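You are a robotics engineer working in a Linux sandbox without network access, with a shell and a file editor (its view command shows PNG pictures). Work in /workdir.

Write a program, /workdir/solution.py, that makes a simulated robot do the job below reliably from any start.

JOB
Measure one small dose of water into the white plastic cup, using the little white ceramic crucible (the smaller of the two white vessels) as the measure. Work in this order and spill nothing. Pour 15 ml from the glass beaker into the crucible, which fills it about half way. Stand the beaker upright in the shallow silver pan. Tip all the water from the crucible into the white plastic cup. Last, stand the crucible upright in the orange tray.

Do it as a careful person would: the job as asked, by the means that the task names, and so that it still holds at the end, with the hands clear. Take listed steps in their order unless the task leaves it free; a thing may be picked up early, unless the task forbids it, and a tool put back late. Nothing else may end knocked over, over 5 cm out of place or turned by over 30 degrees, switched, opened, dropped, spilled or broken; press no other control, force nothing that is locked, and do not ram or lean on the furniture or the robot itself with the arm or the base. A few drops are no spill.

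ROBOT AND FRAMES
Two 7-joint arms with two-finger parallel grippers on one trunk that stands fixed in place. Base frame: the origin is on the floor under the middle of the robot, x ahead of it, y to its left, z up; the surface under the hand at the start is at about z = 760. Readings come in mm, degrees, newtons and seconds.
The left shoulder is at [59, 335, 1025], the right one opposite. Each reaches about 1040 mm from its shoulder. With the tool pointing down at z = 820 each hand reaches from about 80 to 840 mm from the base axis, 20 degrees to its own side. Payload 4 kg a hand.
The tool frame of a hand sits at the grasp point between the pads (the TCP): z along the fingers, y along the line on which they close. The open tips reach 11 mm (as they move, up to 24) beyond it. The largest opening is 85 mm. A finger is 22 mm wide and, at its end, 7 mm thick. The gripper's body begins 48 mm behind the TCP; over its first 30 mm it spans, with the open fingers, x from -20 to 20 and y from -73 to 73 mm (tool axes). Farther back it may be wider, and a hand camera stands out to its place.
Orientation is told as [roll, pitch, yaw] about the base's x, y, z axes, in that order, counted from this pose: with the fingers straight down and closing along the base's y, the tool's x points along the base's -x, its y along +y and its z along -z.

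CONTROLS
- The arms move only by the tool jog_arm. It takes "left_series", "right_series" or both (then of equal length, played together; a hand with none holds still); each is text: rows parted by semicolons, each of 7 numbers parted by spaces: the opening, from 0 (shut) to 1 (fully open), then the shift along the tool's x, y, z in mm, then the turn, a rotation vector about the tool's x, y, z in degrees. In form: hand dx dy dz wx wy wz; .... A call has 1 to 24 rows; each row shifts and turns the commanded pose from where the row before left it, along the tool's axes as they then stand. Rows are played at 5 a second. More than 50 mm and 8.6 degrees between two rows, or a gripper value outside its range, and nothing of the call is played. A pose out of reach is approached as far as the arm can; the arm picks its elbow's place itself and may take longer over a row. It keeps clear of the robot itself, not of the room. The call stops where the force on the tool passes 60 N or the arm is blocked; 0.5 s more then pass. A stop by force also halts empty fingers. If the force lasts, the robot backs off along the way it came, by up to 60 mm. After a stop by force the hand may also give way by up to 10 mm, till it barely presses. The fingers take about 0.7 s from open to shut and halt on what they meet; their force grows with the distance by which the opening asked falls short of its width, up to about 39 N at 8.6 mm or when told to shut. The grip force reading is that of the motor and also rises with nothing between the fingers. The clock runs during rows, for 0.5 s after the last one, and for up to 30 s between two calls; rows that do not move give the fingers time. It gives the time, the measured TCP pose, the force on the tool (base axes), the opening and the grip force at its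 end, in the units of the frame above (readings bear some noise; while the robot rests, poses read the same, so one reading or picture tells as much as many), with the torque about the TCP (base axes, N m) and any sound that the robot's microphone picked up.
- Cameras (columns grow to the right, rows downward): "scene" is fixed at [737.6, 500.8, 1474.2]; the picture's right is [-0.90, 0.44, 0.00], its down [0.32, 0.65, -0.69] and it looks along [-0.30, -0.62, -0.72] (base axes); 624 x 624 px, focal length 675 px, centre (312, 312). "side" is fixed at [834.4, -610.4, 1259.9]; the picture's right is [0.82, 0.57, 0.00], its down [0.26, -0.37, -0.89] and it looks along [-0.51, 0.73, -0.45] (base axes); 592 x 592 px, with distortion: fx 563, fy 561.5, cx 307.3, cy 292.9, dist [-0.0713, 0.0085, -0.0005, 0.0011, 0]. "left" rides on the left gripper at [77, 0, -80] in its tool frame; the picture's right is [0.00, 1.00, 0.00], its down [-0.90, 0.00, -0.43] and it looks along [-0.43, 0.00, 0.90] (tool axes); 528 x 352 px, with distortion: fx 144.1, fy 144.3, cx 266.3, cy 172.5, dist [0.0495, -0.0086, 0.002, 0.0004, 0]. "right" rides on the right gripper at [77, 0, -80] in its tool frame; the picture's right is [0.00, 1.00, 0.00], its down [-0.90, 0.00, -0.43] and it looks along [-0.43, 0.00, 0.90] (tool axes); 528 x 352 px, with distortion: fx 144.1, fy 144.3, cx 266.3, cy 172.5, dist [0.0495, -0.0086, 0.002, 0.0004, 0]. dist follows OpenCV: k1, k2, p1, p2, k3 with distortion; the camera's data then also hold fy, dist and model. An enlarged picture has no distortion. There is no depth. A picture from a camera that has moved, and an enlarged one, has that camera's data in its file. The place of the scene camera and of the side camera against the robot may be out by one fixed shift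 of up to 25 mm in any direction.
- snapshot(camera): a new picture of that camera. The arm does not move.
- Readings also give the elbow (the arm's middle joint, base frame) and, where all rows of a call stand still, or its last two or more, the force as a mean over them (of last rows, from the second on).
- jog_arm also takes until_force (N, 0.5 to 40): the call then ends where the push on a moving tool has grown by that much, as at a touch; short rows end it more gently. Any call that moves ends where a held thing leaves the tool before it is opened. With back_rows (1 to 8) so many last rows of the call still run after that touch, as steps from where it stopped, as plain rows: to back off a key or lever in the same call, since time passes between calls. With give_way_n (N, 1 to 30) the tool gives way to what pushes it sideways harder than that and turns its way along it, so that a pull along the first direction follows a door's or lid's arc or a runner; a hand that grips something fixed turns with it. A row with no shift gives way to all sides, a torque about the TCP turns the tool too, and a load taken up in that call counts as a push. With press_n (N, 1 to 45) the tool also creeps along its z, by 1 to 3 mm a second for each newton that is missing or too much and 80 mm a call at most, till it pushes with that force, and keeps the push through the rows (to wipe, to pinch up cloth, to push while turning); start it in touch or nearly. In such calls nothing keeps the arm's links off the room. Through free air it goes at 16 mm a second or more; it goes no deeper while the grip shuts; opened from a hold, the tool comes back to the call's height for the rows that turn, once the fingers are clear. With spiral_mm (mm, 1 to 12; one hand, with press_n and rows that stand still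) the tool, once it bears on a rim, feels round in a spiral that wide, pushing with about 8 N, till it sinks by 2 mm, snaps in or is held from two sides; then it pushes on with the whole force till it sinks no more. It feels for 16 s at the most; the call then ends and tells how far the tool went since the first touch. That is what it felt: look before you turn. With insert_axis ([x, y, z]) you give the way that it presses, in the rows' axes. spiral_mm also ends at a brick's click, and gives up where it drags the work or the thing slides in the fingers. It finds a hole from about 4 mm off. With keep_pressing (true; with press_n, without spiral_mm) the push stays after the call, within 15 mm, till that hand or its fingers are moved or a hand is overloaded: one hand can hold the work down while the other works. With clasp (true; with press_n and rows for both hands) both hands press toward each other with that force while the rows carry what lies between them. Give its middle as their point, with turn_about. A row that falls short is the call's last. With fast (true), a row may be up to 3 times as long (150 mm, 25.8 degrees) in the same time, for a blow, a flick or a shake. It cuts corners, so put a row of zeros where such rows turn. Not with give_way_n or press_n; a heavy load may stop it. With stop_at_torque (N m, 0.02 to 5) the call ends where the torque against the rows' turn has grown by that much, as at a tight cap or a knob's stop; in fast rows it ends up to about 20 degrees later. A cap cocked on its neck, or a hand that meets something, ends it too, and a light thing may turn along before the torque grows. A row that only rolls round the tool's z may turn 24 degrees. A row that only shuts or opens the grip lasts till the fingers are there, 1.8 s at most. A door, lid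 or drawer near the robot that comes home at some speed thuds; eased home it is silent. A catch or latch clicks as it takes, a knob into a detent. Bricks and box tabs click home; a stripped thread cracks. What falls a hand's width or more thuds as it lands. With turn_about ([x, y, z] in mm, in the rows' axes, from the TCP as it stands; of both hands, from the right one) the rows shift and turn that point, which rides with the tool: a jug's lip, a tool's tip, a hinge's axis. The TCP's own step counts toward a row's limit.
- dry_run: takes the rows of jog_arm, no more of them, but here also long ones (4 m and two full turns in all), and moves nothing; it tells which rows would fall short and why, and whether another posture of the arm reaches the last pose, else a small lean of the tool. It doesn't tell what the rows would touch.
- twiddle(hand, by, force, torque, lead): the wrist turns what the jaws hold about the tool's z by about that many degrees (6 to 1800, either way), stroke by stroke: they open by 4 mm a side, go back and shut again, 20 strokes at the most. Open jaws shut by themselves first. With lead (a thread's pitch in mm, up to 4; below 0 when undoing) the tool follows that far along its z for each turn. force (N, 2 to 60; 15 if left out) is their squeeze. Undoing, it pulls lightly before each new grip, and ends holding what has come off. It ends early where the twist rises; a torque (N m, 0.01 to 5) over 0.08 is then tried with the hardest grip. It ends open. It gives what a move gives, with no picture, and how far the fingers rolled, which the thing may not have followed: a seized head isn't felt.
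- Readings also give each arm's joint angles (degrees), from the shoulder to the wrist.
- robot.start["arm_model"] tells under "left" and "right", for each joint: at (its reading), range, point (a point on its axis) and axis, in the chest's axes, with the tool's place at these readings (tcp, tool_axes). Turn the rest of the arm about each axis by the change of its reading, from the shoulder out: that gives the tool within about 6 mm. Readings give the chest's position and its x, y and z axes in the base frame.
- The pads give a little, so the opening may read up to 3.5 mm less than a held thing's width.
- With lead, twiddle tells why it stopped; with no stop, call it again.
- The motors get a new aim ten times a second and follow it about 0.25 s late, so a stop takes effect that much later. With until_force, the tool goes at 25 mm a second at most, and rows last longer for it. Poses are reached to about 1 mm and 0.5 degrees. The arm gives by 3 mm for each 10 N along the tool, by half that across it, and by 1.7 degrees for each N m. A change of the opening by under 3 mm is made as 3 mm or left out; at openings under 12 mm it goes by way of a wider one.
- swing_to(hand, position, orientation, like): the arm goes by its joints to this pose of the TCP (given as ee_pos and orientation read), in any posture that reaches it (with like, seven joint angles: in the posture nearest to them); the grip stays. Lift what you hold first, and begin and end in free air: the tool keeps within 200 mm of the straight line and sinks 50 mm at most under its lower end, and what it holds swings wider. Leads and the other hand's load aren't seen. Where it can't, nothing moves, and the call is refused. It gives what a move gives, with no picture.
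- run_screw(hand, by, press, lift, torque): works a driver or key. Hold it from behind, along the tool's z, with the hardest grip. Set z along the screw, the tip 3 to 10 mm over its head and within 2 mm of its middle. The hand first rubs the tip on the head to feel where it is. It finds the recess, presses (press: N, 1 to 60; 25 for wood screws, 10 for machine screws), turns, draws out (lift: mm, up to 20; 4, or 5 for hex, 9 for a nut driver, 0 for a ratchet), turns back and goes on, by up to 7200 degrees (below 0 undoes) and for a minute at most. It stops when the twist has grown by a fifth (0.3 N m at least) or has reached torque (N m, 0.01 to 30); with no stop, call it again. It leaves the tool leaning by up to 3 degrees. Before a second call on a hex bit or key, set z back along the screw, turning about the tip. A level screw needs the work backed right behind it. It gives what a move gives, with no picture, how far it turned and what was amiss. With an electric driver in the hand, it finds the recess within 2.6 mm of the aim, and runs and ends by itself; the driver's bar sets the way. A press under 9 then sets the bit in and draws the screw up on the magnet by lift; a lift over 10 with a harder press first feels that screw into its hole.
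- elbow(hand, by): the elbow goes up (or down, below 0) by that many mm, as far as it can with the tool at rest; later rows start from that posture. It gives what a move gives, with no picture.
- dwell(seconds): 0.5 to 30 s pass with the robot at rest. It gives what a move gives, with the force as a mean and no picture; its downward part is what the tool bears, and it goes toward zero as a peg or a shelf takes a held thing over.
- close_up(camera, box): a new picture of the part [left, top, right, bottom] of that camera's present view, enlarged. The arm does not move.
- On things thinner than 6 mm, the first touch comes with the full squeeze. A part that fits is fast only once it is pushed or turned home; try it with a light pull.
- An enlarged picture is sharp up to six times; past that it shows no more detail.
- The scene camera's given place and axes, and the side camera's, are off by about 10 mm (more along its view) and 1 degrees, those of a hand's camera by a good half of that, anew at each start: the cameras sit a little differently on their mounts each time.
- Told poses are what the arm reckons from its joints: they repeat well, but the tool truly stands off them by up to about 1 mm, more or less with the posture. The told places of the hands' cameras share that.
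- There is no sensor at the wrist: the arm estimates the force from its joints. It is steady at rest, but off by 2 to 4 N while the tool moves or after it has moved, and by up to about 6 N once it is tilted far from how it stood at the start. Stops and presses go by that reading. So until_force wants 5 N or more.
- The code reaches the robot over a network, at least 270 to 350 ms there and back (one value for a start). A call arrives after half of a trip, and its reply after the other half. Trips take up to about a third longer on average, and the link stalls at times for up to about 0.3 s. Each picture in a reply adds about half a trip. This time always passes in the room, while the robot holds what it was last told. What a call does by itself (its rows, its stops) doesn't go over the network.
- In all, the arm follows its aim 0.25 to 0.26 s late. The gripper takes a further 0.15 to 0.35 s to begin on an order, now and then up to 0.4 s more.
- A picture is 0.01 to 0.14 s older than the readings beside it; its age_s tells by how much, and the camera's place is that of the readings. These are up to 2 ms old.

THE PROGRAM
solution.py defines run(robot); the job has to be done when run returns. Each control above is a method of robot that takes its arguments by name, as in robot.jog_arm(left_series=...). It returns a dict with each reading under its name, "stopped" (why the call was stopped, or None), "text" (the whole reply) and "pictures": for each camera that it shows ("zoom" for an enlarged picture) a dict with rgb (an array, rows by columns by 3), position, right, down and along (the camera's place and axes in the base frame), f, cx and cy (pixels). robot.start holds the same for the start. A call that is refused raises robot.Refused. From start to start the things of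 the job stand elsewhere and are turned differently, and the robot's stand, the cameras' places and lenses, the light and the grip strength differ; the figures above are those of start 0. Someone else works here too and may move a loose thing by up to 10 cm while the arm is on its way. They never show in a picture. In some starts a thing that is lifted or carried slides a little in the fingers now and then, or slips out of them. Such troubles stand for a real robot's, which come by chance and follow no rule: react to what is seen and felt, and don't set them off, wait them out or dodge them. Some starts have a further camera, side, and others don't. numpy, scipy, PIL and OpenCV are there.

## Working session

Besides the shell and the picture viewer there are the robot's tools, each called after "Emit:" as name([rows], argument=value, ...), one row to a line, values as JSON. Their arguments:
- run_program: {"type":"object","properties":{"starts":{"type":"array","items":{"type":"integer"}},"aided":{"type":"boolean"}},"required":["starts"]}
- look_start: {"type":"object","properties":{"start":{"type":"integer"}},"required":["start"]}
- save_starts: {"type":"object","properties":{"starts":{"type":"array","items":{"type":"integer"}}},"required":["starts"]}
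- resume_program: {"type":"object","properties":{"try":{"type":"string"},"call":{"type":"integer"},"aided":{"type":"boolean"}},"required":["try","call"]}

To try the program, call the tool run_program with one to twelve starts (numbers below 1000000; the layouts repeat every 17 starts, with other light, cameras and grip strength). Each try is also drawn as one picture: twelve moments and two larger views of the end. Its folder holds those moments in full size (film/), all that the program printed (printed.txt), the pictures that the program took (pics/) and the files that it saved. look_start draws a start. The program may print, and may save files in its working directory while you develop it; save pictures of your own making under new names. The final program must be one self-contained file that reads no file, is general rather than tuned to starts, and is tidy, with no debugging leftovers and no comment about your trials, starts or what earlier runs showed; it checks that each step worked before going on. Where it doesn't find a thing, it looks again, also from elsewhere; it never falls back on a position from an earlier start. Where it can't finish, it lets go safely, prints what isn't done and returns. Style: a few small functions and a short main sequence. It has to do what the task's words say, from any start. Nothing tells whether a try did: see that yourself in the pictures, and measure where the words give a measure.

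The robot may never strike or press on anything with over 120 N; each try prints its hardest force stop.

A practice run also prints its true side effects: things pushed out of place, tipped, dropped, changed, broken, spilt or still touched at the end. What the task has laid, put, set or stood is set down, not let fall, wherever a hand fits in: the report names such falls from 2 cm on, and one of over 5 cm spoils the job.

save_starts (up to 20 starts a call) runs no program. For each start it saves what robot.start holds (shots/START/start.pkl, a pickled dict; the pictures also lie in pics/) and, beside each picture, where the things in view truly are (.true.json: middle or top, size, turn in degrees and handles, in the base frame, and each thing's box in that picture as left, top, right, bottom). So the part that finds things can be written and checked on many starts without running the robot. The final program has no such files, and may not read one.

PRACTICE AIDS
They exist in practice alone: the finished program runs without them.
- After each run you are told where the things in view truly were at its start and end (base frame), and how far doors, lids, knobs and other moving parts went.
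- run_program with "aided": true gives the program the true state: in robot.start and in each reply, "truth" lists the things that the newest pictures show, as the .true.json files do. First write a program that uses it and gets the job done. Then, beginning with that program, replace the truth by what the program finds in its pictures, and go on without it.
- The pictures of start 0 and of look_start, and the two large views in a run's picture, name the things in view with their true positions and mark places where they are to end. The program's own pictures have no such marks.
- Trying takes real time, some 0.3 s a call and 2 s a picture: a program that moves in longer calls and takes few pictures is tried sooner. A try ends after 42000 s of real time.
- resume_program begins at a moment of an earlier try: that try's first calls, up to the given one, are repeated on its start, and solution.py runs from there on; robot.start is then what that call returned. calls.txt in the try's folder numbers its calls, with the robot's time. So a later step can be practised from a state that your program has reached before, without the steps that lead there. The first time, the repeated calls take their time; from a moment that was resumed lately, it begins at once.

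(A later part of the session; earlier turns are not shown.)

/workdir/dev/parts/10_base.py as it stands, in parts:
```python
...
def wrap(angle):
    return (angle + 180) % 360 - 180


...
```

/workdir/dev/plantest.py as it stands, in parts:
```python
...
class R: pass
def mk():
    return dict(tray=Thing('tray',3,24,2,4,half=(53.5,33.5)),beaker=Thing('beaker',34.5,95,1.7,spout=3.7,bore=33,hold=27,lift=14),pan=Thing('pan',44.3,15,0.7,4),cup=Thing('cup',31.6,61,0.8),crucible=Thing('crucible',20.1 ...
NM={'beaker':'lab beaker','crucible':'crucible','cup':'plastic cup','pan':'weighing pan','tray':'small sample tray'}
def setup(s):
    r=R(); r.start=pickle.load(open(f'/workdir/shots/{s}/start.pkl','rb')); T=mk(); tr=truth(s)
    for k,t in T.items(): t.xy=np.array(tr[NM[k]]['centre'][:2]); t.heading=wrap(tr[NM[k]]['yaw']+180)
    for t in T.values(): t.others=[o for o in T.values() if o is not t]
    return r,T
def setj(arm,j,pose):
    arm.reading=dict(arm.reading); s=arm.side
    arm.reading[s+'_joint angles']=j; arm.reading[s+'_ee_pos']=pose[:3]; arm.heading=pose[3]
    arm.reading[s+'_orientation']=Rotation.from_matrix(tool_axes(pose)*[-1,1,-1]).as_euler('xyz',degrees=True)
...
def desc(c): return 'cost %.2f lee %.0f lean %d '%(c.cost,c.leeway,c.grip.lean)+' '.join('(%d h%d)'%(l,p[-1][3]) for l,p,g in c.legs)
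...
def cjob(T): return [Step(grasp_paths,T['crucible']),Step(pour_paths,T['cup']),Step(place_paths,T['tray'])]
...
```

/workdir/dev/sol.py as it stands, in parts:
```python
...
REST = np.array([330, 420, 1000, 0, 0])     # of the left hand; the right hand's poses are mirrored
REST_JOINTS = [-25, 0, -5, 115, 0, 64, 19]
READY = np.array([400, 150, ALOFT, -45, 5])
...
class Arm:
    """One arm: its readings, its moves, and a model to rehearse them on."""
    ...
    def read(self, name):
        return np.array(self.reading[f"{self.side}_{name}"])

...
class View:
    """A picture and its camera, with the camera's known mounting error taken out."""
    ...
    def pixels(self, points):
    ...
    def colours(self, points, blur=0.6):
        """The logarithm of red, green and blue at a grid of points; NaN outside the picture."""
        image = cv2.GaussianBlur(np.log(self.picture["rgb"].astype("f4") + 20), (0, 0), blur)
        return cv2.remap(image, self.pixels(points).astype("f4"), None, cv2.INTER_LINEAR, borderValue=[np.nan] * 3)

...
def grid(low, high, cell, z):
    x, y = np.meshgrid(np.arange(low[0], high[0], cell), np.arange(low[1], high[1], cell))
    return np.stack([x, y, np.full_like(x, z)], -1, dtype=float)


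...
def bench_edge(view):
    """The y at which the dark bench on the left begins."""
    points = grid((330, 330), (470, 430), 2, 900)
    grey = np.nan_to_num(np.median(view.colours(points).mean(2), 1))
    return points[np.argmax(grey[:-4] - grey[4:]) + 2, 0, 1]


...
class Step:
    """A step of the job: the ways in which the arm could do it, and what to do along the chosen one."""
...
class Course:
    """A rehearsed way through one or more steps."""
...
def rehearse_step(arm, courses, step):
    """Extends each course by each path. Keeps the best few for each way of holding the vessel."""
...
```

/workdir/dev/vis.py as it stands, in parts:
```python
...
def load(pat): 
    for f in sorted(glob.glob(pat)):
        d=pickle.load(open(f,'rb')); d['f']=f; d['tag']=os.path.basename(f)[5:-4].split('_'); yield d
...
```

```bash
cd /workdir; cat dev/parts/50_look.py dev/parts/60_job.py
```

```text
def fixed_views(robot):
    return [View(robot.snapshot(camera=name)["pictures"][name])
            for name in ("scene", "side") if name in robot.start["pictures"]]


def guess(views, thing, others):
    """Puts the thing where it shows best in all the views, apart from where the others stand."""
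    points, votes = grid(*WORK_AREA, 2, TABLE + thing.height), 0
    for view in views:
        votes = votes + cv2.GaussianBlur(cv2.dilate(presence(view, thing, points, 2), disc(19)), (0, 0), 3)
    for other in others:
        votes[other.outside(points) < thing.radius] = -np.inf
    thing.xy, thing.foot, thing.spout_votes = points.reshape(-1, 3)[votes.argmax(), :2], 0.0, 0


def sight(arm, thing, reach, sure=SURE):
    """Measures a standing thing within reach of its last place. Gives the view and the rim, if it shows."""
    view = arm.close_up(thing.top, thing.radius + np.hypot(*thing.half) + 0.8 * reach)
    if view is None:
        return None
    if thing.name == "tray":
        rim, heading, score = fit_tray(view, thing)
    else:
        (rim, score), heading = fit_rim(view, thing, thing.top, reach, 7 if arm.mount_error.any() else 16), 0
    if score < sure:
        return None
    if thing.spout:
        thing.spout_votes = 0.6 * thing.spout_votes + spout_scores(view, thing, rim)
        heading = ANGLES[thing.spout_votes.argmax()]
    thing.xy, thing.heading = view.onto(rim, thing.top[2])[:2], wrap(heading)
    return view, rim


def calibrate(arm, sightings):
    """Finds how the camera is really mounted, from things seen from several sides."""
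    def misses(unknown):
        result = [unknown[:6] / [5, 5, 5, 0.5, 0.5, 0.5], unknown[6:] / 50]
        for thing, view, rim in sightings:
            seen, true = (rim - view.position) @ view.axes, View(view.picture, unknown[:6])
            place = thing.top + np.r_[unknown[6:].reshape(-1, 2)[arm.things.index(thing)], 0]
            ray, distance = (place - true.position) @ true.axes, np.linalg.norm(seen)
            aside, beyond = np.cross(ray, seen) / distance / 0.6, 100 * (np.linalg.norm(ray) / distance - 1)
            result.append(0.3 * aside if thing.name == "tray" else np.r_[aside, beyond])
        return np.concatenate(result)

    unknown = np.zeros(6 + 2 * len(arm.things))
    for loss in ("soft_l1", "cauchy"):
        unknown = least_squares(misses, unknown, loss=loss).x
    arm.mount_error = unknown[:6]
    for thing, shift in zip(arm.things, unknown[6:].reshape(-1, 2)):
        thing.xy = thing.xy + shift


def survey(arms):
    """Finds all the things, and calibrates each hand's camera on them."""
    robot, things, seen = arms[0].robot, arms[0].things, set()
    views = [View(picture) for picture in robot.start["pictures"].values()]
    for index, thing in enumerate(things):
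        guess(views, thing, things[:index])
    for arm in arms:
        arm.go(np.r_[350, arm.position[1:], TOUR[-1, 3:]] * [1, 1, 1, arm.mirror[3], 1])
        park(arm)
    views += fixed_views(robot)
    for arm in arms:
        sightings = []
        for pose in TOUR:
            travel(arm, pose)
            views.append(arm.snapshot())
            for index, thing in enumerate(things):
                if thing not in seen:
                    guess(views, thing, {*seen, *things[:index]})
                sighting = sight(arm, thing, 30)
                if sighting:
                    seen.add(thing)
                    sightings.append((thing, *sighting))
        calibrate(arm, sightings)
        park(arm)
    for thing in set(things) - seen:
        arm = arms[0] if thing.xy[1] > 0 else arms[1]
        find(arm, thing)
        park(arm)


def find(arm, thing):
    """Looks for a thing at its last place and all over the desk, from here and then from elsewhere."""
    others = [other for other in thing.others if not (arm.grip and other is arm.grip.thing)]
    last, views = replace(thing), []
    for lookout in (None, last, thing, READY, thing, TOUR[0], thing, TOUR[1], thing):
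        with suppress(Trouble):
            if lookout is not None:
                travel(arm, lookout)
        thing.xy, thing.foot = last.xy, last.foot
        if sight(arm, thing, 20):
            return
        views += [arm.snapshot(), *fixed_views(arm.robot)]
        guess(views, thing, others)
        if sight(arm, thing, 30):
            return
    raise Trouble(f"the {thing.name} is not to be seen")


def confirm(arm, thing, shift=15):
    """Measures a thing again, and makes sure that it stands within the shift of its last place.

    The closer it has to be, the fainter it may show.
    """
    last = thing.xy
    sighting = sight(arm, thing, 15, SURE * (0.4 + shift / 25))
    if not sighting or np.linalg.norm(thing.xy - last) > shift:
        thing.xy = last
        raise Moved(f"the {thing.name} is not where it was")
    return sighting


def check_grip(arm):
    """Measures where the vessel sits in the hand. Gives the view, its rim and its axes."""
    grip, vessel = arm.grip, arm.grip.thing
    rim, axes = arm.position + arm.axes @ grip.rim, arm.axes @ tool_axes(np.array([0, grip.lean])).T
    view = arm.close_up(rim, vessel.radius + 12, axes)
    rim, score = fit_rim(view, vessel, rim, 12, 11, axes, grip.twist) if view else (rim, 0)
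    if score < 0.8 * SURE or abs(arm.read("gripper_width") - 2 * vessel.radius) > 6:
        raise Slipped(f"the {vessel.name} is slipping out")
    grip.rim = (rim - arm.position) @ arm.axes * [1, 0, 1]
    if vessel.spout:
        turns = grip.twist + wrap(ANGLES - grip.twist)
        grip.twist = turns[np.argmax(spout_scores(view, vessel, rim, axes) - abs(turns - grip.twist) / 200)]
    if np.linalg.norm(grip.rim - vessel.hold * grip.up) > vessel.hold / 3 + 5 or abs(grip.twist) > 20:
        raise Slipped(f"the {vessel.name} has slid too far")
    return view, rim, axes


def rise(arm):
    """Brings the hand aloft from wherever it is, and what it holds upright."""
    if arm.grip:
        arm.go(at_height(arm.pose, ALOFT), mm=14)
        arm.go(np.r_[arm.pose[:4], arm.grip.lean])
    elif arm.pose[2] < ALOFT - 5:
        arm.go(backed_off(arm.pose, min(75, ALOFT - arm.pose[2])), mm=15)
        arm.go(at_height(arm.pose, ALOFT))


def touch_down(arm, down, margin):
    """Lowers the vessel by feel from the margin over the pose. Gives how much higher it came to stand."""
    arm.go(at_height(down, max(arm.pose[2], down[2])), at_height(down, min(arm.pose[2], down[2] + margin)))
    arm.glide(at_height(down, down[2] - 9), mm=margin / 8, until_force=6)
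    return arm.pose[2] - down[2]


def free_spot(vessel, near, room, area=((430, -260), (780, 260))):
    """The place on the desk nearest to a point that lies this far from the other things."""
    points = np.r_[[vessel.top], grid(*area, 5, TABLE).reshape(-1, 3)]
    lack = np.maximum(room - np.min([other.outside(points) for other in vessel.others], 0), 0)
    return Thing("spot", xy=points[np.argmin(5 * lack + np.linalg.norm(points[:, :2] - near[:2], axis=1)), :2])


def put_down(arm):
    """Stands whatever is still in the hand on the nearest free spot, and leaves it."""
    grip, vessel = arm.grip, arm.grip.thing
    spot = free_spot(vessel, arm.position, 60)
    arm.set_fingers(0)
    if arm.read("gripper_width") > vessel.radius:
        if np.linalg.norm(arm.position[:2] - spot.xy) > 15 or abs(arm.pose[4] - grip.lean) > 5:
            rise(arm)
            arm.go(*at_height(begin(arm, [Step(place_paths, spot)])[0][:3], ALOFT))
        touch_down(arm, grip.above(arm.position[:2], 0, arm.pose[3]), 45)
        arm.set_fingers(vessel.gape)
    arm.grip, vessel.xy, vessel.foot = None, arm.position[:2], 0.0
    rise(arm)


def take(arm, vessel, path, grip):
    """Grasps the vessel and lifts it off the desk, looking at each stage."""
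    heading = path[-1][3]
    arm.set_fingers(vessel.gape)
    arm.go(*path[:2])
    confirm(arm, vessel)
    if vessel.spout:
        heading += wrap(vessel.heading - heading)
    if abs(heading - path[-1][3]) > 12:
        raise Moved("the spout points another way")
    arm.go(backed_off(grip.above(vessel.xy, vessel.foot, heading), 75))
    confirm(arm, vessel)
    held = grip.above(vessel.xy, vessel.foot, heading)
    arm.go(backed_off(held, 70))
    if not arm.glide(held, mm=8, until_force=10):
        raise Moved(f"something is in the way to the {vessel.name}")
    confirm(arm, vessel, shift=4)
    arm.set_fingers(0)
    arm.grip, grip.lean, vessel.spout_votes = grip, arm.pose[4], 0
    for height in (0, 14):
        arm.glide(at_height(held, held[2] + height), mm=5)
        depth, clear = water_depth(vessel, *check_grip(arm))
        vessel.depths += [depth] * int(clear / 0.02)


def hover(arm, target, path):
    """Brings the held vessel's lip over the target, tipped not quite enough to run. Gives the heading."""
    heading = path[2][3]
    arm.go(*path[:2])
    confirm(arm, target)
    check_grip(arm)
    carried, waiting = (tilted(arm.grip, target, heading, tilt) for tilt in tilts(arm.grip.thing)[:2])
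    arm.go(at_height(carried, CARRIED))
    check_grip(arm)
    arm.go(carried, waiting, mm=12, degrees=3)
    return heading


def content(crucible, view, rim, axes=np.eye(3)):
    """Reads the crucible's level. Gives its water in ml."""
    depth, clear = water_depth(crucible, view, rim, axes)
    crucible.depths = [depth] if clear > 0.03 else []
    return CRUCIBLE_VOLUME - crucible.room(depth) if crucible.depths else 0.0


def gauge(arm, crucible, heading):
    """The crucible's water, read with the beaker tipped so little that the camera looks well into it."""
    tilt = min(tilts(arm.grip.thing)[1], arm.grip.lean + 15)
    arm.go(tilted(arm.grip, crucible, heading, tilt), mm=12, degrees=3)
    return content(crucible, *confirm(arm, crucible, shift=8))


def head_for(volume, rows):
    """How far beyond the onset of the flow the beaker tips, on average, to pour the volume in so many rows."""
    return (volume / 0.43 / (rows + 0.6)) ** (2 / 3) + 0.09 * volume


def burst(arm, crucible, heading, top):
    """Tips the beaker briskly to the first of these tilts, through the others, and briskly back."""
    waiting = tilts(arm.grip.thing)[1]
    series = [*np.arange(top[0], waiting, -3)[:0:-1], *top, *np.arange(top[-1], waiting, -4)[1:], waiting]
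    arm.play([tilted(arm.grip, crucible, heading, tilt) for tilt in series])
    arm.robot.dwell(seconds=1)


def measure_out(arm, crucible, path, grip):
    """Pours the dose in short, even bursts, since a dribble sprays. What each gave corrects the next."""
    beaker, heading, onset = grip.thing, hover(arm, crucible, path), 3.5
    volume = gauge(arm, crucible, heading)
    for _ in range(7):
        if volume > DOSE - 1.3:
            break
        check_grip(arm)
        arm.go(tilted(grip, crucible, heading, tilts(beaker)[1]), mm=8, degrees=3)
        confirm(arm, crucible, shift=3)
        wanted = min(DOSE - volume, 12)
        rows = 1 + int(wanted / 2.6)
        middle = beaker.brim + onset + head_for(wanted, rows)
        burst(arm, crucible, heading, middle + 0.063 * wanted * np.linspace(-1, 1, rows + 1))
        gained = max(gauge(arm, crucible, heading) - volume, 0)
        onset += min(head_for(wanted, rows) - head_for(gained, rows), 2)
        if gained and not volume:
            onset -= 0.4        # a wet lip runs sooner
        beaker.depths = [beaker.depth + gained / beaker.room(1)]
        volume += gained
    print(f"{volume:.1f} ml are in the crucible")
    if volume <= DOSE - 1.3:
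        raise Trouble("the crucible does not fill")
    arm.go(tilted(grip, crucible, heading, tilts(beaker)[0]), path[-1], mm=12, degrees=3)


def tip_out(arm, cup, path, grip):
    """Empties the crucible into the cup."""
    crucible, heading = grip.thing, hover(arm, cup, path)
    for _ in range(3):
        check_grip(arm)
        confirm(arm, cup, shift=6)
        curve = [tilted(grip, cup, heading, tilt) for tilt in tilts(crucible)[1:]]
        arm.go(curve[0], mm=5)
        arm.glide(*curve[1:], mm=12, degrees=5)
        arm.robot.dwell(seconds=3)
        arm.glide(*curve[::-1], mm=12, degrees=7)
        if content(crucible, *check_grip(arm)) < 1:
            return arm.go(path[-1])
    raise Trouble("the crucible does not empty")


def stand(arm, base, path, grip):
    """Stands the held vessel on the base, lets go, and sees that it is there."""
    vessel, lookout = grip.thing, at_height(path[1], ALOFT)
    arm.go(*path[:2])
    if base.height:
        confirm(arm, base)
    check_grip(arm)
    down = grip.above(base.xy, base.floor, path[3][3])
    arm.go(at_height(down, CARRIED), at_height(down, down[2] + 35))
    check_grip(arm)
    if touch_down(arm, grip.above(base.xy, base.floor, path[3][3]), 14) > 6:
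        arm.go(at_height(down, ALOFT), lookout, mm=14)
        find(arm, base)
        moved = np.linalg.norm(grip.above(base.xy, base.floor, path[3][3]) - down) > 5
        raise (Moved if moved else Slipped)(f"the {vessel.name} does not go into the {base.name}")
    arm.set_fingers(vessel.gape)
    arm.grip, vessel.xy, vessel.foot = None, base.xy, base.floor
    rise(arm)
    find(arm, vessel)
    if base.height:
        arm.go(lookout)
        find(arm, base)
        if base.outside(vessel.top) > 0:
            vessel.foot = 0.0
            raise Moved(f"the {vessel.name} is not in the {base.name}")


def handle(arm, vessel, steps):
    """Takes the vessel and does the steps with it, striking off each that is done."""
    grasp = Step(grasp_paths, vessel, take)
    travel(arm, READY)
    for _ in range(12):
        step = steps[0] if arm.grip else grasp
        path, grip = begin(arm, steps if arm.grip else [grasp, *steps])
        step.tried.append(path[2])
        try:
            step.action(arm, step.target, path, grip)
        except Moved as trouble:
            print(f"Looking again: {trouble}")
            rise(arm)
            find(arm, step.target)
        except Slipped as trouble:
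            print(f"Taking it afresh: {trouble}")
            put_down(arm)
            find(arm, vessel)
        else:
            if step is not grasp:
                steps.pop(0)
        if not steps:
            travel(arm, READY)
            return park(arm)
    raise Trouble(f"the {vessel.name} gives too much trouble")


def fitter_arm(arms, vessel, steps):
    """The arm that has the safer way through the steps, and its leeway."""
    courses = [best_course(arm, [Step(free_paths, READY * arm.mirror), Step(grasp_paths, vessel), *steps])
               for arm in arms]
    arm, course = min(zip(arms, courses), key=lambda pair: pair[1].cost)
    return arm, course.leeway


def run(robot):
    tray = Thing("tray", 3, 24, 2, floor=4, half=(53.5, 33.5))
    beaker = Thing("beaker", 34.5, 95, 1.7, spout=3.7, bore=33, hold=27, lift=14)
    pan = Thing("pan", 44.3, 15, 0.7, floor=4)
    cup = Thing("cup", 31.6, 61, 0.8)
    crucible = Thing("crucible", 20.15, 40, 1.4, bore=17.95, taper=0.115, hold=9, lift=120)
    things = [tray, beaker, pan, cup, crucible]
    for thing in things:
        thing.others = [other for other in things if other is not thing]
    arms = [Arm(robot, side, things) for side in ("left", "right")]
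    with_beaker = [Step(pour_paths, crucible, measure_out, "pour the dose into the crucible"),
                   Step(place_paths, pan, stand, "stand the beaker in the pan")]
    with_crucible = [Step(pour_paths, cup, tip_out, "tip the water into the cup"),
                     Step(place_paths, tray, stand, "stand the crucible in the tray")]
    try:
        survey(arms)
        if fitter_arm(arms, beaker, with_beaker)[1] < 0:
            closer = [Step(place_paths, free_spot(crucible, [480, -60], 100, ((440, -150), (560, 50))), stand)]
            handle(fitter_arm(arms, crucible, closer)[0], crucible, closer)
        handle(fitter_arm(arms, beaker, with_beaker)[0], beaker, with_beaker)
        handle(fitter_arm(arms, crucible, with_crucible)[0], crucible, with_crucible)
    except Exception as trouble:        # whatever went wrong, the hands are emptied safely
        print(f"Stopped: {trouble}. Not done:", "; ".join(step.words for step in with_beaker + with_crucible))
        for arm in arms:
            with suppress(Trouble, robot.Refused):
                put_down(arm) if arm.grip else rise(arm)
```

```bash
cd /workdir; cat dev/harness.py; cat dev/plantest.py; cat runs/021_start130/printed.txt | tail -30; tail -30 runs/021_start130/ev.txt
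```

```text
import sys,pickle,time,os,shutil,importlib.util,traceback; sys.path.insert(0,'/workdir/dev')
import numpy as np
shutil.copy('/workdir/dev/sol.py','sol_used.py')
spec=importlib.util.spec_from_file_location('sol','sol_used.py'); sol=importlib.util.module_from_spec(spec); sys.modules['sol']=sol; spec.loader.exec_module(sol)
NM={'beaker':'lab beaker','crucible':'crucible','cup':'plastic cup','pan':'weighing pan','tray':'small sample tray'}
np.set_printoptions(suppress=True,precision=1,linewidth=250)
START=int(os.getcwd().split('start')[-1].split('_')[0])
class S: stack=[]; R=None; ctx={}; last={}
def log(*a): print(S.R.n,'%.0f'%S.R.last['clock'],'/'.join(S.stack),*a,file=S.R.ev,flush=True)
class Proxy:
    def __init__(s,robot):
        s.r=robot; s.start=dict(robot.start,pictures={k:v for k,v in robot.start['pictures'].items() if k!='side' or START%2==0 or START<100}); s.Refused=robot.Refused; s.n=0; s.truth={}; s.last=robot.start; s.log=open('log.txt','w'); s.ev=open('ev.txt','w'); s.see(robot.start)
        pickle.dump(robot.start,open('start.pkl','wb'))
    def see(s,r):
        t=r.get('truth') or []
        if isinstance(t,dict): t=t.get('things',[])
        for x in t: s.truth[x['name']]=x
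    def __getattr__(s,name):
        def call(**kw):
            try: r=getattr(s.r,name)(**kw)
            except s.Refused as e: log('REFUSED',name,e); raise
            s.n+=1; s.see(r)
            if r.get('pictures'):
                pickle.dump(dict(pic=list(r['pictures'].values())[0],state={k:v for k,v in s.last.items() if k!='pictures'},truth=dict(s.truth),kw=kw,ctx=dict(S.ctx)),open('p%03d_%s_%s_%s.pkl'%(s.n,'-'.join(x[:5] for x in S.stack),kw['camera'],S.ctx.get('name','')),'wb'))
            else:
                s.last=r; h=kw.get('hand') or ('left' if 'left_series' in kw else 'right')
                if h+'_ee_pos' in r: print(s.n,'%.1f'%r['clock'],'/'.join(S.stack),name,h,r[h+'_ee_pos'],r[h+'_orientation'],r[h+'_joint angles'],r[h+'_gripper_width'],r[h+'_wrist_force'],r['stopped'],r.get('sound',''),file=s.log,flush=True)
                if r['stopped'] and 'touch_down' not in S.stack: log('STOPPED',r['stopped'])
            return r
        return call
def hook(name,before=None,after=None,push=True):
    f=getattr(sol,name)
    def g(*a,**k):
        if push: S.stack.append(name)
        try:
            if before: before(*a,**k)
            r=f(*a,**k)
            if after: after(r,*a,**k)
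            return r
        except sol.Trouble as e:
            if not getattr(e,'told',0): e.told=1; log('RAISE',type(e).__name__,e)
            raise
        finally:
            if push: S.stack.pop()
    setattr(sol,name,g)
def true_xy(t):
    x=S.R.truth.get(NM.get(t.name))
    return None if not x else np.array(x['centre'][:2])-(2*sol.flat(x['yaw']+180)[:2] if t.spout else 0)
def thingd(t): return dict(t.__dict__,depths=list(t.depths))
def b_sight(arm,t,reach,*a,**k): S.ctx=dict(name=t.name,thing=thingd(t),err=arm.mount_error,reach=reach); S.last.clear()
def a_sight(r,arm,t,*a,**k):
    q=true_xy(t); x=S.R.truth.get(NM[t.name])
    log('sight',arm.side[0],t.name,'OK' if r else 'no','sc %.2f'%S.last.get('sc',-1),t.xy,'' if q is None else 'err %s'%(t.xy-q),'dz %.1f'%(r[1][2]-t.top[2]) if r else '',
        ('head %.0f/%.0f depth %s'%(t.heading,sol.wrap(x['yaw']+180) if x else 999,S.last.get('wd')) if r and t.spout else '')); S.ctx={}
def a_fit(r,*a,**k): S.last.setdefault('sc',r[-1]); S.last['c']=r[0]
def a_wd(r,*a,**k): S.last['wd']='%.1f(%.0f)'%(r[0],r[1]*1000)
def b_grip(arm): g=arm.grip; S.ctx=dict(name=g.thing.name,thing=thingd(g.thing),err=arm.mount_error,grip=(g.lean,g.rim)); S.last.clear(); S.arm=arm
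WD=sol.water_depth
def a_grip(r,arm):
    g=arm.grip; x=S.R.truth.get(NM[g.thing.name]); ax=r[2]; e=''
    if x: e='err %s tilt %s/%.0f'%(ax.T@(r[1]-(np.array(x['centre'])+ax[:,2]*(g.thing.height/2+.3)-(2*ax[:,0] if g.thing.spout else 0))),x.get('tilt'),g.lean-arm.pose[4])
    log('grip',g.thing.name,'sc %.2f'%S.last['sc'],'slide',sol.tool_axes(np.array([0,g.lean]))@(g.rim-g.thing.hold*g.up),'tw %d'%g.twist,'w',arm.read('gripper_width'),e,'lvl %.1f'%WD(g.thing,*r)[0] if g.thing.spout and ax[2,2]>.99 else ''); S.ctx={}
def a_course(c,arm,steps):
    if len(steps)>1 or c.grip or c.leeway<5: log('plan',arm.side,'cost %.2f lee %.0f lean %s'%(c.cost,c.leeway,c.grip and c.grip.lean),*['(%d h%d)'%(l,p[-1][3]) for l,p,g in c.legs])
def install():
    for n in('survey','find','take','measure_out','tip_out','stand','put_down'): hook(n)
    hook('sight',b_sight,a_sight,False); hook('check_grip',b_grip,a_grip,False)
    hook('fit_rim',None,a_fit,False); hook('fit_tray',None,a_fit,False); hook('water_depth',None,a_wd,False)
    hook('guess',None,lambda r,v,t,o: (true_xy(t) is None or np.linalg.norm(t.xy-true_xy(t))>25 or 'find' in S.stack) and log('guess',t.name,t.xy,true_xy(t)),False)
    hook('calibrate',None,lambda r,arm,s: log('calib',arm.side,len(s),arm.mount_error,*[(t.xy-true_xy(t)) for t in arm.things if true_xy(t) is not None]),False)
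    hook('best_course',None,a_course,False)
    hook('content',None,lambda r,*a: log('CONTENT %.1f'%r,S.last['wd']),False)
    hook('burst',lambda arm,c,h,b: log('BURST',b-arm.grip.thing.brim,'brim %.1f'%arm.grip.thing.brim,np.unique(arm.grip.thing.depths)))
    hook('touch_down',None,lambda r,arm,*a: log('touch %.1f'%r,arm.reading['stopped']))
def run(robot):
    install(); S.R=Proxy(robot); t0=time.time()
    try: sol.run(S.R)
    except Exception: traceback.print_exc(file=sys.stdout); raise
    print('calls',S.R.n,'clock %.0f'%S.R.last['clock'],'real %.0f'%(time.time()-t0))
import sys,pickle,time; sys.path.insert(0,'/workdir/dev')
from sol import *
from geo import truth
np.set_printoptions(suppress=True,precision=0,linewidth=200)
class R: pass
def mk():
    return dict(tray=Thing('tray',3,24,2,4,half=(53.5,33.5)),beaker=Thing('beaker',34.5,95,1.7,spout=3.7,bore=33,hold=27,lift=14),pan=Thing('pan',44.3,15,0.7,4),cup=Thing('cup',31.6,61,0.8),crucible=Thing('crucible',20.15,40,1.4,bore=17.95,taper=.115,hold=9,lift=120))
NM={'beaker':'lab beaker','crucible':'crucible','cup':'plastic cup','pan':'weighing pan','tray':'small sample tray'}
def setup(s):
    r=R(); r.start=pickle.load(open(f'/workdir/shots/{s}/start.pkl','rb')); T=mk(); tr=truth(s)
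    for k,t in T.items(): t.xy=np.array(tr[NM[k]]['centre'][:2]); t.heading=wrap(tr[NM[k]]['yaw']+180)
    for t in T.values(): t.others=[o for o in T.values() if o is not t]
    return r,T
def setj(arm,j,pose):
    arm.reading=dict(arm.reading); s=arm.side
    arm.reading[s+'_joint angles']=j; arm.reading[s+'_ee_pos']=pose[:3]; arm.heading=pose[3]
    arm.reading[s+'_orientation']=Rotation.from_matrix(tool_axes(pose)*[-1,1,-1]).as_euler('xyz',degrees=True)
def put(arm,pose):
    j=arm.read('joint angles')[None]; j,l,t=arm.rehearse(j,np.zeros(1),np.array([[arm.pose,pose]]),[]); setj(arm,j[0],pose); return l[0]
def toured(r,T,side):
    a=Arm(r,side,list(T.values())); l=[]; setj(a,np.array(REST_JOINTS,float),REST*a.mirror*1.)
    for p in [*TOUR,REST]:
        c=best_course(a,[Step(free_paths,p*a.mirror)]); setj(a,c.joints,c.pose); l+=['%.0f(%d)'%(c.leeway,c.legs[0][0])]
    return a,' '.join(l)+str(c.joints)
def desc(c): return 'cost %.2f lee %.0f lean %d '%(c.cost,c.leeway,c.grip.lean)+' '.join('(%d h%d)'%(l,p[-1][3]) for l,p,g in c.legs)
def bjob(T): return [Step(grasp_paths,T['beaker']),Step(pour_paths,T['crucible']),Step(place_paths,T['pan'])]
def cjob(T): return [Step(grasp_paths,T['crucible']),Step(pour_paths,T['cup']),Step(place_paths,T['tray'])]
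if __name__=='__main__':
  for s in range(17):
    r,T=setup(s); T['beaker'].depths=[45]; t0=time.time(); (L,l1),(Rt,l2)=toured(r,T,'left'),toured(r,T,'right')
    c=[best_course(a,[Step(free_paths,READY*a.mirror)]+bjob(T)) for a in (L,Rt)]; T['beaker'].xy=T['pan'].xy; T['crucible'].depths=[12]
    c+=[best_course(a,[Step(free_paths,READY*a.mirror)]+cjob(T)) for a in (L,Rt)]
    print(s,l1,l2,'| bL %.0f bR'%c[0].leeway,desc(c[1]),'| cL',desc(c[2]),'cR %.0f'%c[3].leeway,'%.0fs'%(time.time()-t0),flush=True)
15.5 ml are in the crucible
Stopped: the left arm has no clear way. Not done: tip the water into the cup; stand the crucible in the tray
calls 122 clock 255 real 1671
59 106  plan right cost 486.97 lee -839 lean 0 (0 h45) (0 h-63) (20 h177) (20 h-33)
59 106  plan left cost 1.19 lee 10 lean 30 (0 h-45) (0 h-63) (20 h-3) (0 h-33)
59 106  plan right cost 486.97 lee -839 lean 0 (0 h45) (0 h-63) (20 h177) (20 h-33)
61 123  plan left cost 1.01 lee 11 lean 30 (0 h-63) (-20 h12) (0 h-33)
65 132 take sight l beaker OK sc 0.54 [435.   29.4] err [-0.1  0.6] dz -0.1 head -63/-63 depth None
67 134 take sight l beaker OK sc 0.57 [435.1  29.8] err [0. 1.] dz 0.1 head -63/-63 depth None
70 140 take sight l beaker OK sc 0.55 [434.8  31.7] err [-0.3  2.9] dz 0.3 head -63/-63 depth None
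73 144 take grip beaker sc 0.59 slide [-1.   0.   0.1] tw 0 w 69.9 err [-2.1  1.4 -0.4] tilt 0/-0 lvl 46.4
75 147 take grip beaker sc 0.60 slide [-1.1  0.   0.6] tw 0 w 69.9 err [-2.4  1.4  0.6] tilt 0/-1 lvl 46.4
75 147  plan left cost 0.89 lee 19 lean 29.700037556989578 (-20 h11) (-20 h-33)
80 160 measure_out sight l crucible OK sc 0.49 [579.6 191.9] err [-0.4 -1.1] dz 3.3 
81 160 measure_out grip beaker sc 0.54 slide [-0.6  0.   0.8] tw 0 w 69.9 err [-2.6  1.   0.6] tilt 0/-0 lvl 46.6
83 166 measure_out grip beaker sc 0.52 slide [-0.6  0.   0.9] tw 0 w 69.9 err [-2.2 -0.1  1.4] tilt 31/31 
87 172 measure_out sight l crucible OK sc 0.51 [578.6 192.2] err [-1.4 -0.8] dz 3.2 
87 172 measure_out CONTENT 0.0 31.0(-0)
88 172 measure_out grip beaker sc 0.50 slide [-0.8  0.   0.6] tw 0 w 69.9 err [-2.4  0.6  0.2] tilt 42/42 
90 175 measure_out sight l crucible OK sc 0.53 [578.7 192.2] err [-1.3 -0.8] dz 3.3 
90 175 measure_out/burst BURST [6.7 7.  7.3 7.6 8.  8.3] brim 50.5 [46.4]
94 183 measure_out sight l crucible OK sc 0.48 [579.5 192.3] err [-1.5 -0.7] dz 3.1 
94 183 measure_out CONTENT 15.5 11.4(123)
96 188  plan left cost 0.33 lee 25 lean 29.700037556989578 (-20 h-33)
102 202 stand sight l pan OK sc 0.54 [ 652.1 -201.3] err [ 0.1 -1.3] dz 2.6 
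103 202 stand grip beaker sc 0.53 slide [-1.   0.   0.8] tw 0 w 69.9 err [-2.7  0.3  0.5] tilt 0/-0 lvl 51.3
106 207 stand grip beaker sc 0.55 slide [-0.5  0.   0.2] tw 0 w 69.9 err [-2.   0.3  1. ] tilt 0/-0 lvl 51.3
109 215 stand/touch_down touch 0.8 stopped in row 16 (left hand): the force on the tool changed by as much as was asked; the commanded pose now lies on the row's line, as far along as the tool got
113 221 stand/find sight l beaker OK sc 0.58 [ 653.4 -202.8] err [-0.9  0.1] dz 0.4 head -33/-32 depth None
115 224 stand/find sight l pan OK sc 0.35 [ 652.9 -203.2] err [ 0.9 -2.2] dz 2.2 
120 239  plan left cost 13.25 lee -21 lean 35 (0 h-45) (0 h25) (20 h-95) (0 h-65)
120 239  plan right cost 232.64 lee -415 lean 45 (0 h45) (0 h115) (0 h10) (20 h10)
122 255  plan left cost 13.10 lee -21 lean 35 (0 h25) (20 h-94) (0 h-64)
```

```bash
cd /workdir; cat dev/plan2.py; cat dev/data.py; ls runs | tail -60 | tr '\n' ' '; df -h /workdir | tail -1
```

```text
from plantest import *
def prof(c,start):
    out=[]; pose=None
    for i,(sw,path,g) in enumerate(c.legs):
        if i<2: pose=path[-1]; continue
        lo=tot=0
        for j,e in enumerate(path):
            w=stations(pose,e,5,g); pose=w[-1]
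            if e[2]==CARRIED and j<2:
                d=np.linalg.norm(np.diff(w,axis=0)[:,[0,1,3]]*[1,1,3],axis=1); tot+=d.sum(); lo+=d[w[1:,2]<760+68+27].sum()
        out+=['%d/%d'%(lo,tot)]
    return ' '.join(out)
for s in range(17):
    r,T=setup(s); T['beaker'].depths=[45]; t0=time.time(); L,Rt=(Arm(r,k,list(T.values())) for k in('left','right'))
    for a in(L,Rt): setj(a,np.array(REST_JOINTS,float),REST*a.mirror*1.)
    c=[best_course(a,[Step(free_paths,READY*a.mirror)]+bjob(T)) for a in (L,Rt)]; b=min(c,key=lambda c:c.cost); pr=prof(b,0); T['beaker'].xy=T['pan'].xy; T['crucible'].depths=[12]
    k=[best_course(a,[Step(free_paths,READY*a.mirror)]+cjob(T)) for a in (L,Rt)]
    print(s,'b','LR'[b is c[1]],desc(b),pr,'| c',desc(min(k,key=lambda c:c.cost)),'%.0fs'%(time.time()-t0),flush=True)
from plantest import *
import glob,os,warnings; warnings.simplefilter('ignore')
from collections import defaultdict
np.set_printoptions(suppress=True,precision=1,linewidth=200)
def stateaxes(d,side):
    st=d['state']; return np.array(st[side+'_ee_pos']),Rotation.from_euler('xyz',st[side+'_orientation'],degrees=True).as_matrix()*[-1,1,-1]
def inhand(name,pats=('009_*','010_*','01[1-9]_*','0[2-9]?_*')):
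    G=pickle.load(open('/workdir/dev/G.pkl','rb'))[0]
    for f in sorted(f for p in pats for f in glob.glob(f'/workdir/runs/{p}/p*_{name}.pkl')):
        d=pickle.load(open(f,'rb')); side=d['kw']['camera']; tag=os.path.basename(f).split('_')[1]
        if 'ctx' in d:
            if 'grip' not in d['ctx']: continue
            (lean,rim),err=d['ctx']['grip'],d['ctx']['err']
        else:
            if tag not in('shut','raised','lifted','carried','turned','tilt') or 'grip' not in d or (name=='crucible')!=(d['grip'][1]@d['grip'][1]<300): continue
            (lean,rim),err=d['grip'],G[os.path.dirname(f),side]
        if NM[name] not in d['truth']: continue
        t=mk()[name]; p,R=stateaxes(d,side); ax=R@tool_axes(np.array([0,lean])).T
        tc=np.array(d['truth'][NM[name]]['centre'])+ax[:,2]*(t.height/2+.3)-(2*ax[:,0] if name=='beaker' else 0)
        if np.linalg.norm(tc-p-R@rim)<9: yield dict(f=f[14:-4],v=View(d['pic'],err),t=t,tc=tc,guess=p+R@rim,ax=ax,lean=lean,d=d)
def standing(pats=('01[1-9]_*','0[2-9]?_*')):
    for f in sorted(f for p in pats for f in glob.glob(f'/workdir/runs/{p}/p*.pkl')):
        d=pickle.load(open(f,'rb')); c=d.get('ctx',{})
        if 'reach' not in c or c['name']=='tray' or NM[c['name']] not in d['truth'] or not c['err'].any(): continue
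        t=Thing(**c['thing']); x=d['truth'][NM[t.name]]
        tc=np.r_[x['centre'][:2],t.top[2]]-(2*flat(x['yaw']+180) if t.spout else 0)
        yield dict(f=f[14:-4],v=View(d['pic'],c['err']),t=t,tc=tc,guess=t.top,reach=c['reach'],d=d)
010_start1 010_start11 010_start15 010_start16 010_start4 010_start6 011_start10 011_start11 011_start2 011_start33 011_start4 011_start6 012_start11 012_start2 012_start21 012_start23 012_start27 012_start33 013_start21 014_start21 015_start21 016_start21 017_start21 018_start21 019_start102 019_start103 019_start105 019_start107 019_start109 019_start110 019_start111 019_start114 019_start115 019_start116 019_start117 019_start27 020_start10 020_start103 020_start116 020_start117 020_start120 020_start121 020_start122 020_start123 020_start124 020_start125 020_start21 020_start6 021_start10 021_start103 021_start126 021_start127 021_start128 021_start129 021_start130 021_start131 021_start132 021_start133 021_start134 021_start21 /dev/vda        252G  5.3G   76G   7% /
```

```bash
cd /workdir/dev; tail -4 ../runs/021_start130/log.txt; grep -n calib ../runs/021_start130/ev.txt; cat > d130.py <<'E'
from plantest import *
r=R(); r.start=pickle.load(open('/workdir/runs/021_start130/start.pkl','rb')); T=mk()
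import glob
d=pickle.load(open(sorted(glob.glob('/workdir/runs/021_start130/p*.pkl'))[-1],'rb'))
for k,t in T.items(): x=d['truth'][NM[k]]; t.xy=np.array(x['centre'][:2]); t.heading=wrap(x['yaw']+180); print(k,t.xy,t.heading)
for t in T.values(): t.others=[o for o in T.values() if o is not t]
T['crucible'].depths=[12]; T['beaker'].foot=4
a=Arm(r,'left',list(T.values())); print(a.keep_out[-2]); setj(a,np.array(REST_JOINTS,float),REST*1.)
steps=[Step(free_paths,READY*a.mirror)]+cjob(T)
cs=[Course(a.pose,a.read('joint angles'),None)]
for s in steps:
    cs=rehearse_step(a,cs,s); print('--')
    for c in cs: print(desc(c) if c.grip else c.cost, c.joints)
for s in range(11,41,17):
    r2,T2=setup(s); print(s,Arm(r2,'left',[]).keep_out[-2],{k:t.xy for k,t in T2.items()})
E
python3 d130.py
```

```text
119 234.3  jog_arm left [331.0, 420.0, 1000.9] [0.2, 0.1, 179.9] [-94.0, 16.0, -89.3, 113.7, 17.2, 67.0, -2.1] 85.1 [-0.2, 1.7, -0.5] None 
120 239.2  swing_to left [331.3, 420.1, 1000.9] [0.3, -0.2, 179.7] [-39.7, 1.1, -21.2, 114.4, 0.2, 64.8, 18.7] 85.1 [0.4, -0.1, -1.2] None 
121 252.6  jog_arm left [366.4, 220.1, 909.1] [0.1, 2.5, 157.6] [-10.0, 15.1, -35.3, 121.3, 12.4, 44.5, -10.5] 85.1 [-1.0, 0.8, -0.3] None 
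122 254.7  jog_arm left [399.9, 149.8, 910.2] [-0.4, 5.2, 135.0] [-4.9, 22.4, -41.5, 113.6, 19.7, 45.7, -2.0] 85.1 [1.0, 0.4, -1.4] None 
21:33 51 survey calib left 12 [ 4.9 -1.9  2.1  0.   0.   0.5] [-0.5 -2.6] [-0.3 -0.8] [-8.9  5.7] [ 1.2 -0.7] [ 0.3 -1.1]
37:55 89 survey calib right 9 [-0.5  1.9 -6.1 -0.2 -0.6 -0.2] [ 1.7 -0.9] [-0.5 -0.2] [-0.8 -1.1] [ 1.2 -0.7] [ 2.6 -0.3]
tray [692. 130.] -144.0
beaker [ 656. -204.] -32.0
pan [ 652. -201.] 2.0
cup [534. 300.] 178.0
crucible [581. 193.] 118.0
[[ 170.  344.    0.]
 [3000. 3000.  905.]]
--
0.14973440416799721 [  4.  20. -29. 114.  12.  44.   6.]
--
cost 0.34 lee 24 lean 45 (0 h-45) (0 h45) [  54.   53.   25.  103.   51.   33. -130.]
cost 0.44 lee 23 lean 35 (0 h-45) (0 h25) [  52.   47.   32.  113.   54.    8. -111.]
cost 0.46 lee 23 lean 35 (0 h-45) (0 h85) [  40.   58.   17.   73.   19.   66. -125.]
cost 0.47 lee 22 lean 55 (0 h-45) (0 h65) [  54.   63.   22.   83.   39.   60. -133.]
cost 0.55 lee 15 lean 35 (0 h-45) (0 h-35) [-14.  45. -27. 120.  -1. -11.  35.]
cost 0.85 lee 5 lean 45 (0 h-45) (0 h-35) [-27.  55. -40. 126.  -3. -28.  49.]
cost 1.09 lee 4 lean 55 (0 h-45) (-70 h5) [ -10.   76.  -60.  130.  142.   95. -135.]
cost 3.21 lee -3 lean 45 (0 h-45) (0 h105) [  38.   72.   19.   48.   14.   93. -134.]
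--
cost 12.33 lee -20 lean 35 (0 h-45) (0 h25) (0 h-95) [ 12.  39.  42.  91. 133. -79. -41.]
cost 12.37 lee -20 lean 35 (0 h-45) (0 h25) (0 h-140) [-34.  71. -85.  67.  47. 100. 105.]
cost 14.24 lee -24 lean 45 (0 h-45) (0 h45) (20 h-75) [ 16.  42.  58. 103. 114. -85. -39.]
cost 14.28 lee -24 lean 45 (0 h-45) (0 h45) (20 h-120) [  10.   54.   49.   72.  129. -104.  -20.]
cost 14.35 lee -24 lean 35 (0 h-45) (0 h85) (-20 h175) [   6.   50.    5.   59.   -3.   95. -177.]
cost 14.86 lee -24 lean 45 (0 h-45) (0 h-35) (0 h175) [   3.   59.   -1.   45. -178. -110.    1.]
--
cost 12.93 lee -20 lean 35 (0 h-45) (0 h25) (0 h-95) (0 h-65) [ 22.  46.  39.  84. 110. -66. -74.]
cost 13.19 lee -20 lean 35 (0 h-45) (0 h25) (0 h-95) (0 h-20) [  46.   37.   45.  104.  106.  -28. -113.]
cost 14.36 lee -20 lean 35 (0 h-45) (0 h25) (0 h-140) (0 h70) [  43.   65.   26.   35.   11.   89. -101.]
cost 15.07 lee -24 lean 45 (0 h-45) (0 h45) (20 h-75) (0 h-60) [ 25.  48.  50.  95.  91. -74. -60.]
cost 15.24 lee -24 lean 45 (0 h-45) (0 h45) (20 h-75) (0 h-15) [ 54.  38.  50. 116.  62. -26. -78.]
11 [[ 170.  414.    0.]
 [3000. 3000.  905.]] {'tray': array([692., 130.]), 'beaker': array([436.,  27.]), 'pan': array([ 652., -200.]), 'cup': array([534., 300.]), 'crucible': array([580., 193.])}
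28 [[ 170.  404.    0.]
 [3000. 3000.  905.]] {'tray': array([692., 130.]), 'beaker': array([436.,  27.]), 'pan': array([ 652., -200.]), 'cup': array([534., 300.]), 'crucible': array([580., 193.])}
```

```bash
cd /workdir/dev; cat > be.py <<'E'
from plantest import *
import glob
fs=sorted(glob.glob('/workdir/shots/*/start.pkl'),key=lambda f:int(f.split('/')[-2]))+sorted(glob.glob('/workdir/runs/0[12]*/start.pkl'))
seen=set(); tiles=[]
for f in fs:
    n=f.split('/')[-2].split('start')[-1]
    if n in seen: continue
    seen.add(n); st=pickle.load(open(f,'rb')); v=View(st['pictures']['left'])
    e=bench_edge(v); pts=grid((330,300),(470,460),2,900)
    g=np.nan_to_num(np.median(v.colours(pts).mean(2),1))
    print(n,int(n)%17,e,st['left_ee_pos'], end=' | ')
    if n in('130','11','28','128'):
        im=st['pictures']['left']['rgb'].copy()
        for y,c in ((e,(255,0,0)),(410,(0,255,0))):
            px=v.pixels(np.array([[x,y,900] for x in range(330,470,10)],float))
            for p in px: cv2.circle(im,tuple(int(q) for q in p),1,c,-1)
        tiles.append(im)
cv2.imwrite('/tmp/a.png',np.vstack([np.hstack(tiles[:2]),np.hstack(tiles[2:4])])[...,::-1])
E
python3 be.py
```

```text
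0 0 418.0 [406.8, 214.0, 1088.9] | 1 1 406.0 [419.4, 189.2, 1105.3] | 2 2 408.0 [432.7, 155.0, 1112.9] | 3 3 402.0 [418.6, 191.4, 1139.9] | 4 4 418.0 [390.2, 244.0, 1140.8] | 5 5 348.0 [439.6, 134.5, 1087.6] | 6 6 402.0 [440.7, 132.1, 1122.4] | 7 7 400.0 [427.8, 168.5, 1057.7] | 8 8 410.0 [367.7, 79.3, 1160.2] | 9 9 366.0 [358.7, 112.5, 1151.9] | 10 10 406.0 [502.6, 206.2, 1052.6] | 11 11 414.0 [475.3, 263.8, 1058.2] | 12 12 418.0 [415.9, 195.9, 1137.3] | 13 13 410.0 [431.3, 159.0, 1142.9] | 14 14 410.0 [425.7, 173.6, 1102.2] | 15 15 358.0 [364.4, 92.4, 1149.0] | 16 16 398.0 [367.3, 81.5, 1152.3] | 17 0 410.0 [485.1, 243.2, 1057.3] | 18 1 412.0 [414.7, 198.4, 1160.1] | 19 2 404.0 [411.4, 205.6, 1107.3] | 20 3 412.0 [436.4, 144.2, 1081.9] | 21 4 408.0 [466.1, 278.9, 1058.7] | 22 5 364.0 [420.9, 185.3, 1088.5] | 23 6 414.0 [419.8, 186.8, 1152.4] | 24 7 400.0 [438.1, 139.2, 1101.1] | 25 8 404.0 [444.9, 116.6, 1097.1] | 26 9 360.0 [422.8, 181.1, 1062.8] | 27 10 416.0 [468.3, 274.8, 1072.7] | 28 11 404.0 [400.0, 225.4, 1147.6] | 29 12 408.0 [411.0, 205.2, 1086.3] | 30 13 400.0 [418.0, 191.5, 1113.2] | 31 14 396.0 [435.7, 148.5, 1128.6] | 32 15 362.0 [436.6, 144.6, 1051.9] | 33 16 402.0 [452.6, 83.2, 1082.8] | 35 1 414.0 [497.2, 220.0, 1057.6] | 36 2 408.0 [408.0, 212.8, 1110.0] | 37 3 398.0 [418.3, 192.2, 1070.7] | 38 4 418.0 [409.4, 210.5, 1131.7] | 39 5 356.0 [433.6, 152.8, 1068.5] | 40 6 410.0 [432.4, 156.3, 1063.7] | 102 0 404.0 [430.2, 162.8, 1131.3] | 103 1 408.0 [405.7, 216.6, 1085.1] | 105 3 400.0 [433.2, 155.0, 1114.9] | 107 5 364.0 [439.1, 137.2, 1124.0] | 109 7 396.0 [445.5, 112.2, 1069.0] | 110 8 402.0 [443.7, 119.8, 1107.5] | 111 9 362.0 [424.8, 176.6, 1157.0] | 114 12 416.0 [477.8, 259.0, 1082.1] | 115 13 410.0 [440.2, 134.0, 1076.8] | 116 14 404.0 [419.2, 190.2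, 1111.1] | 117 15 362.0 [438.7, 136.9, 1137.7] | 120 1 404.0 [411.1, 206.7, 1103.0] | 121 2 398.0 [432.4, 156.7, 1099.0] | 122 3 416.0 [416.1, 195.6, 1124.2] | 123 4 416.0 [415.7, 195.8, 1160.1] | 124 5 352.0 [432.0, 157.6, 1075.0] | 125 6 408.0 [410.5, 206.8, 1153.7] | 126 7 408.0 [418.1, 191.8, 1112.6] | 127 8 408.0 [428.8, 164.6, 1084.6] | 128 9 362.0 [435.2, 148.8, 1063.7] | 129 10 414.0 [428.3, 167.1, 1106.8] | 130 11 344.0 [395.1, 234.9, 1114.5] | 131 12 414.0 [418.5, 190.7, 1156.4] | 132 13 414.0 [498.9, 215.1, 1055.9] | 133 14 412.0 [503.5, 206.2, 1054.0] | 134 15 366.0 [362.9, 100.0, 1158.6] | 
```

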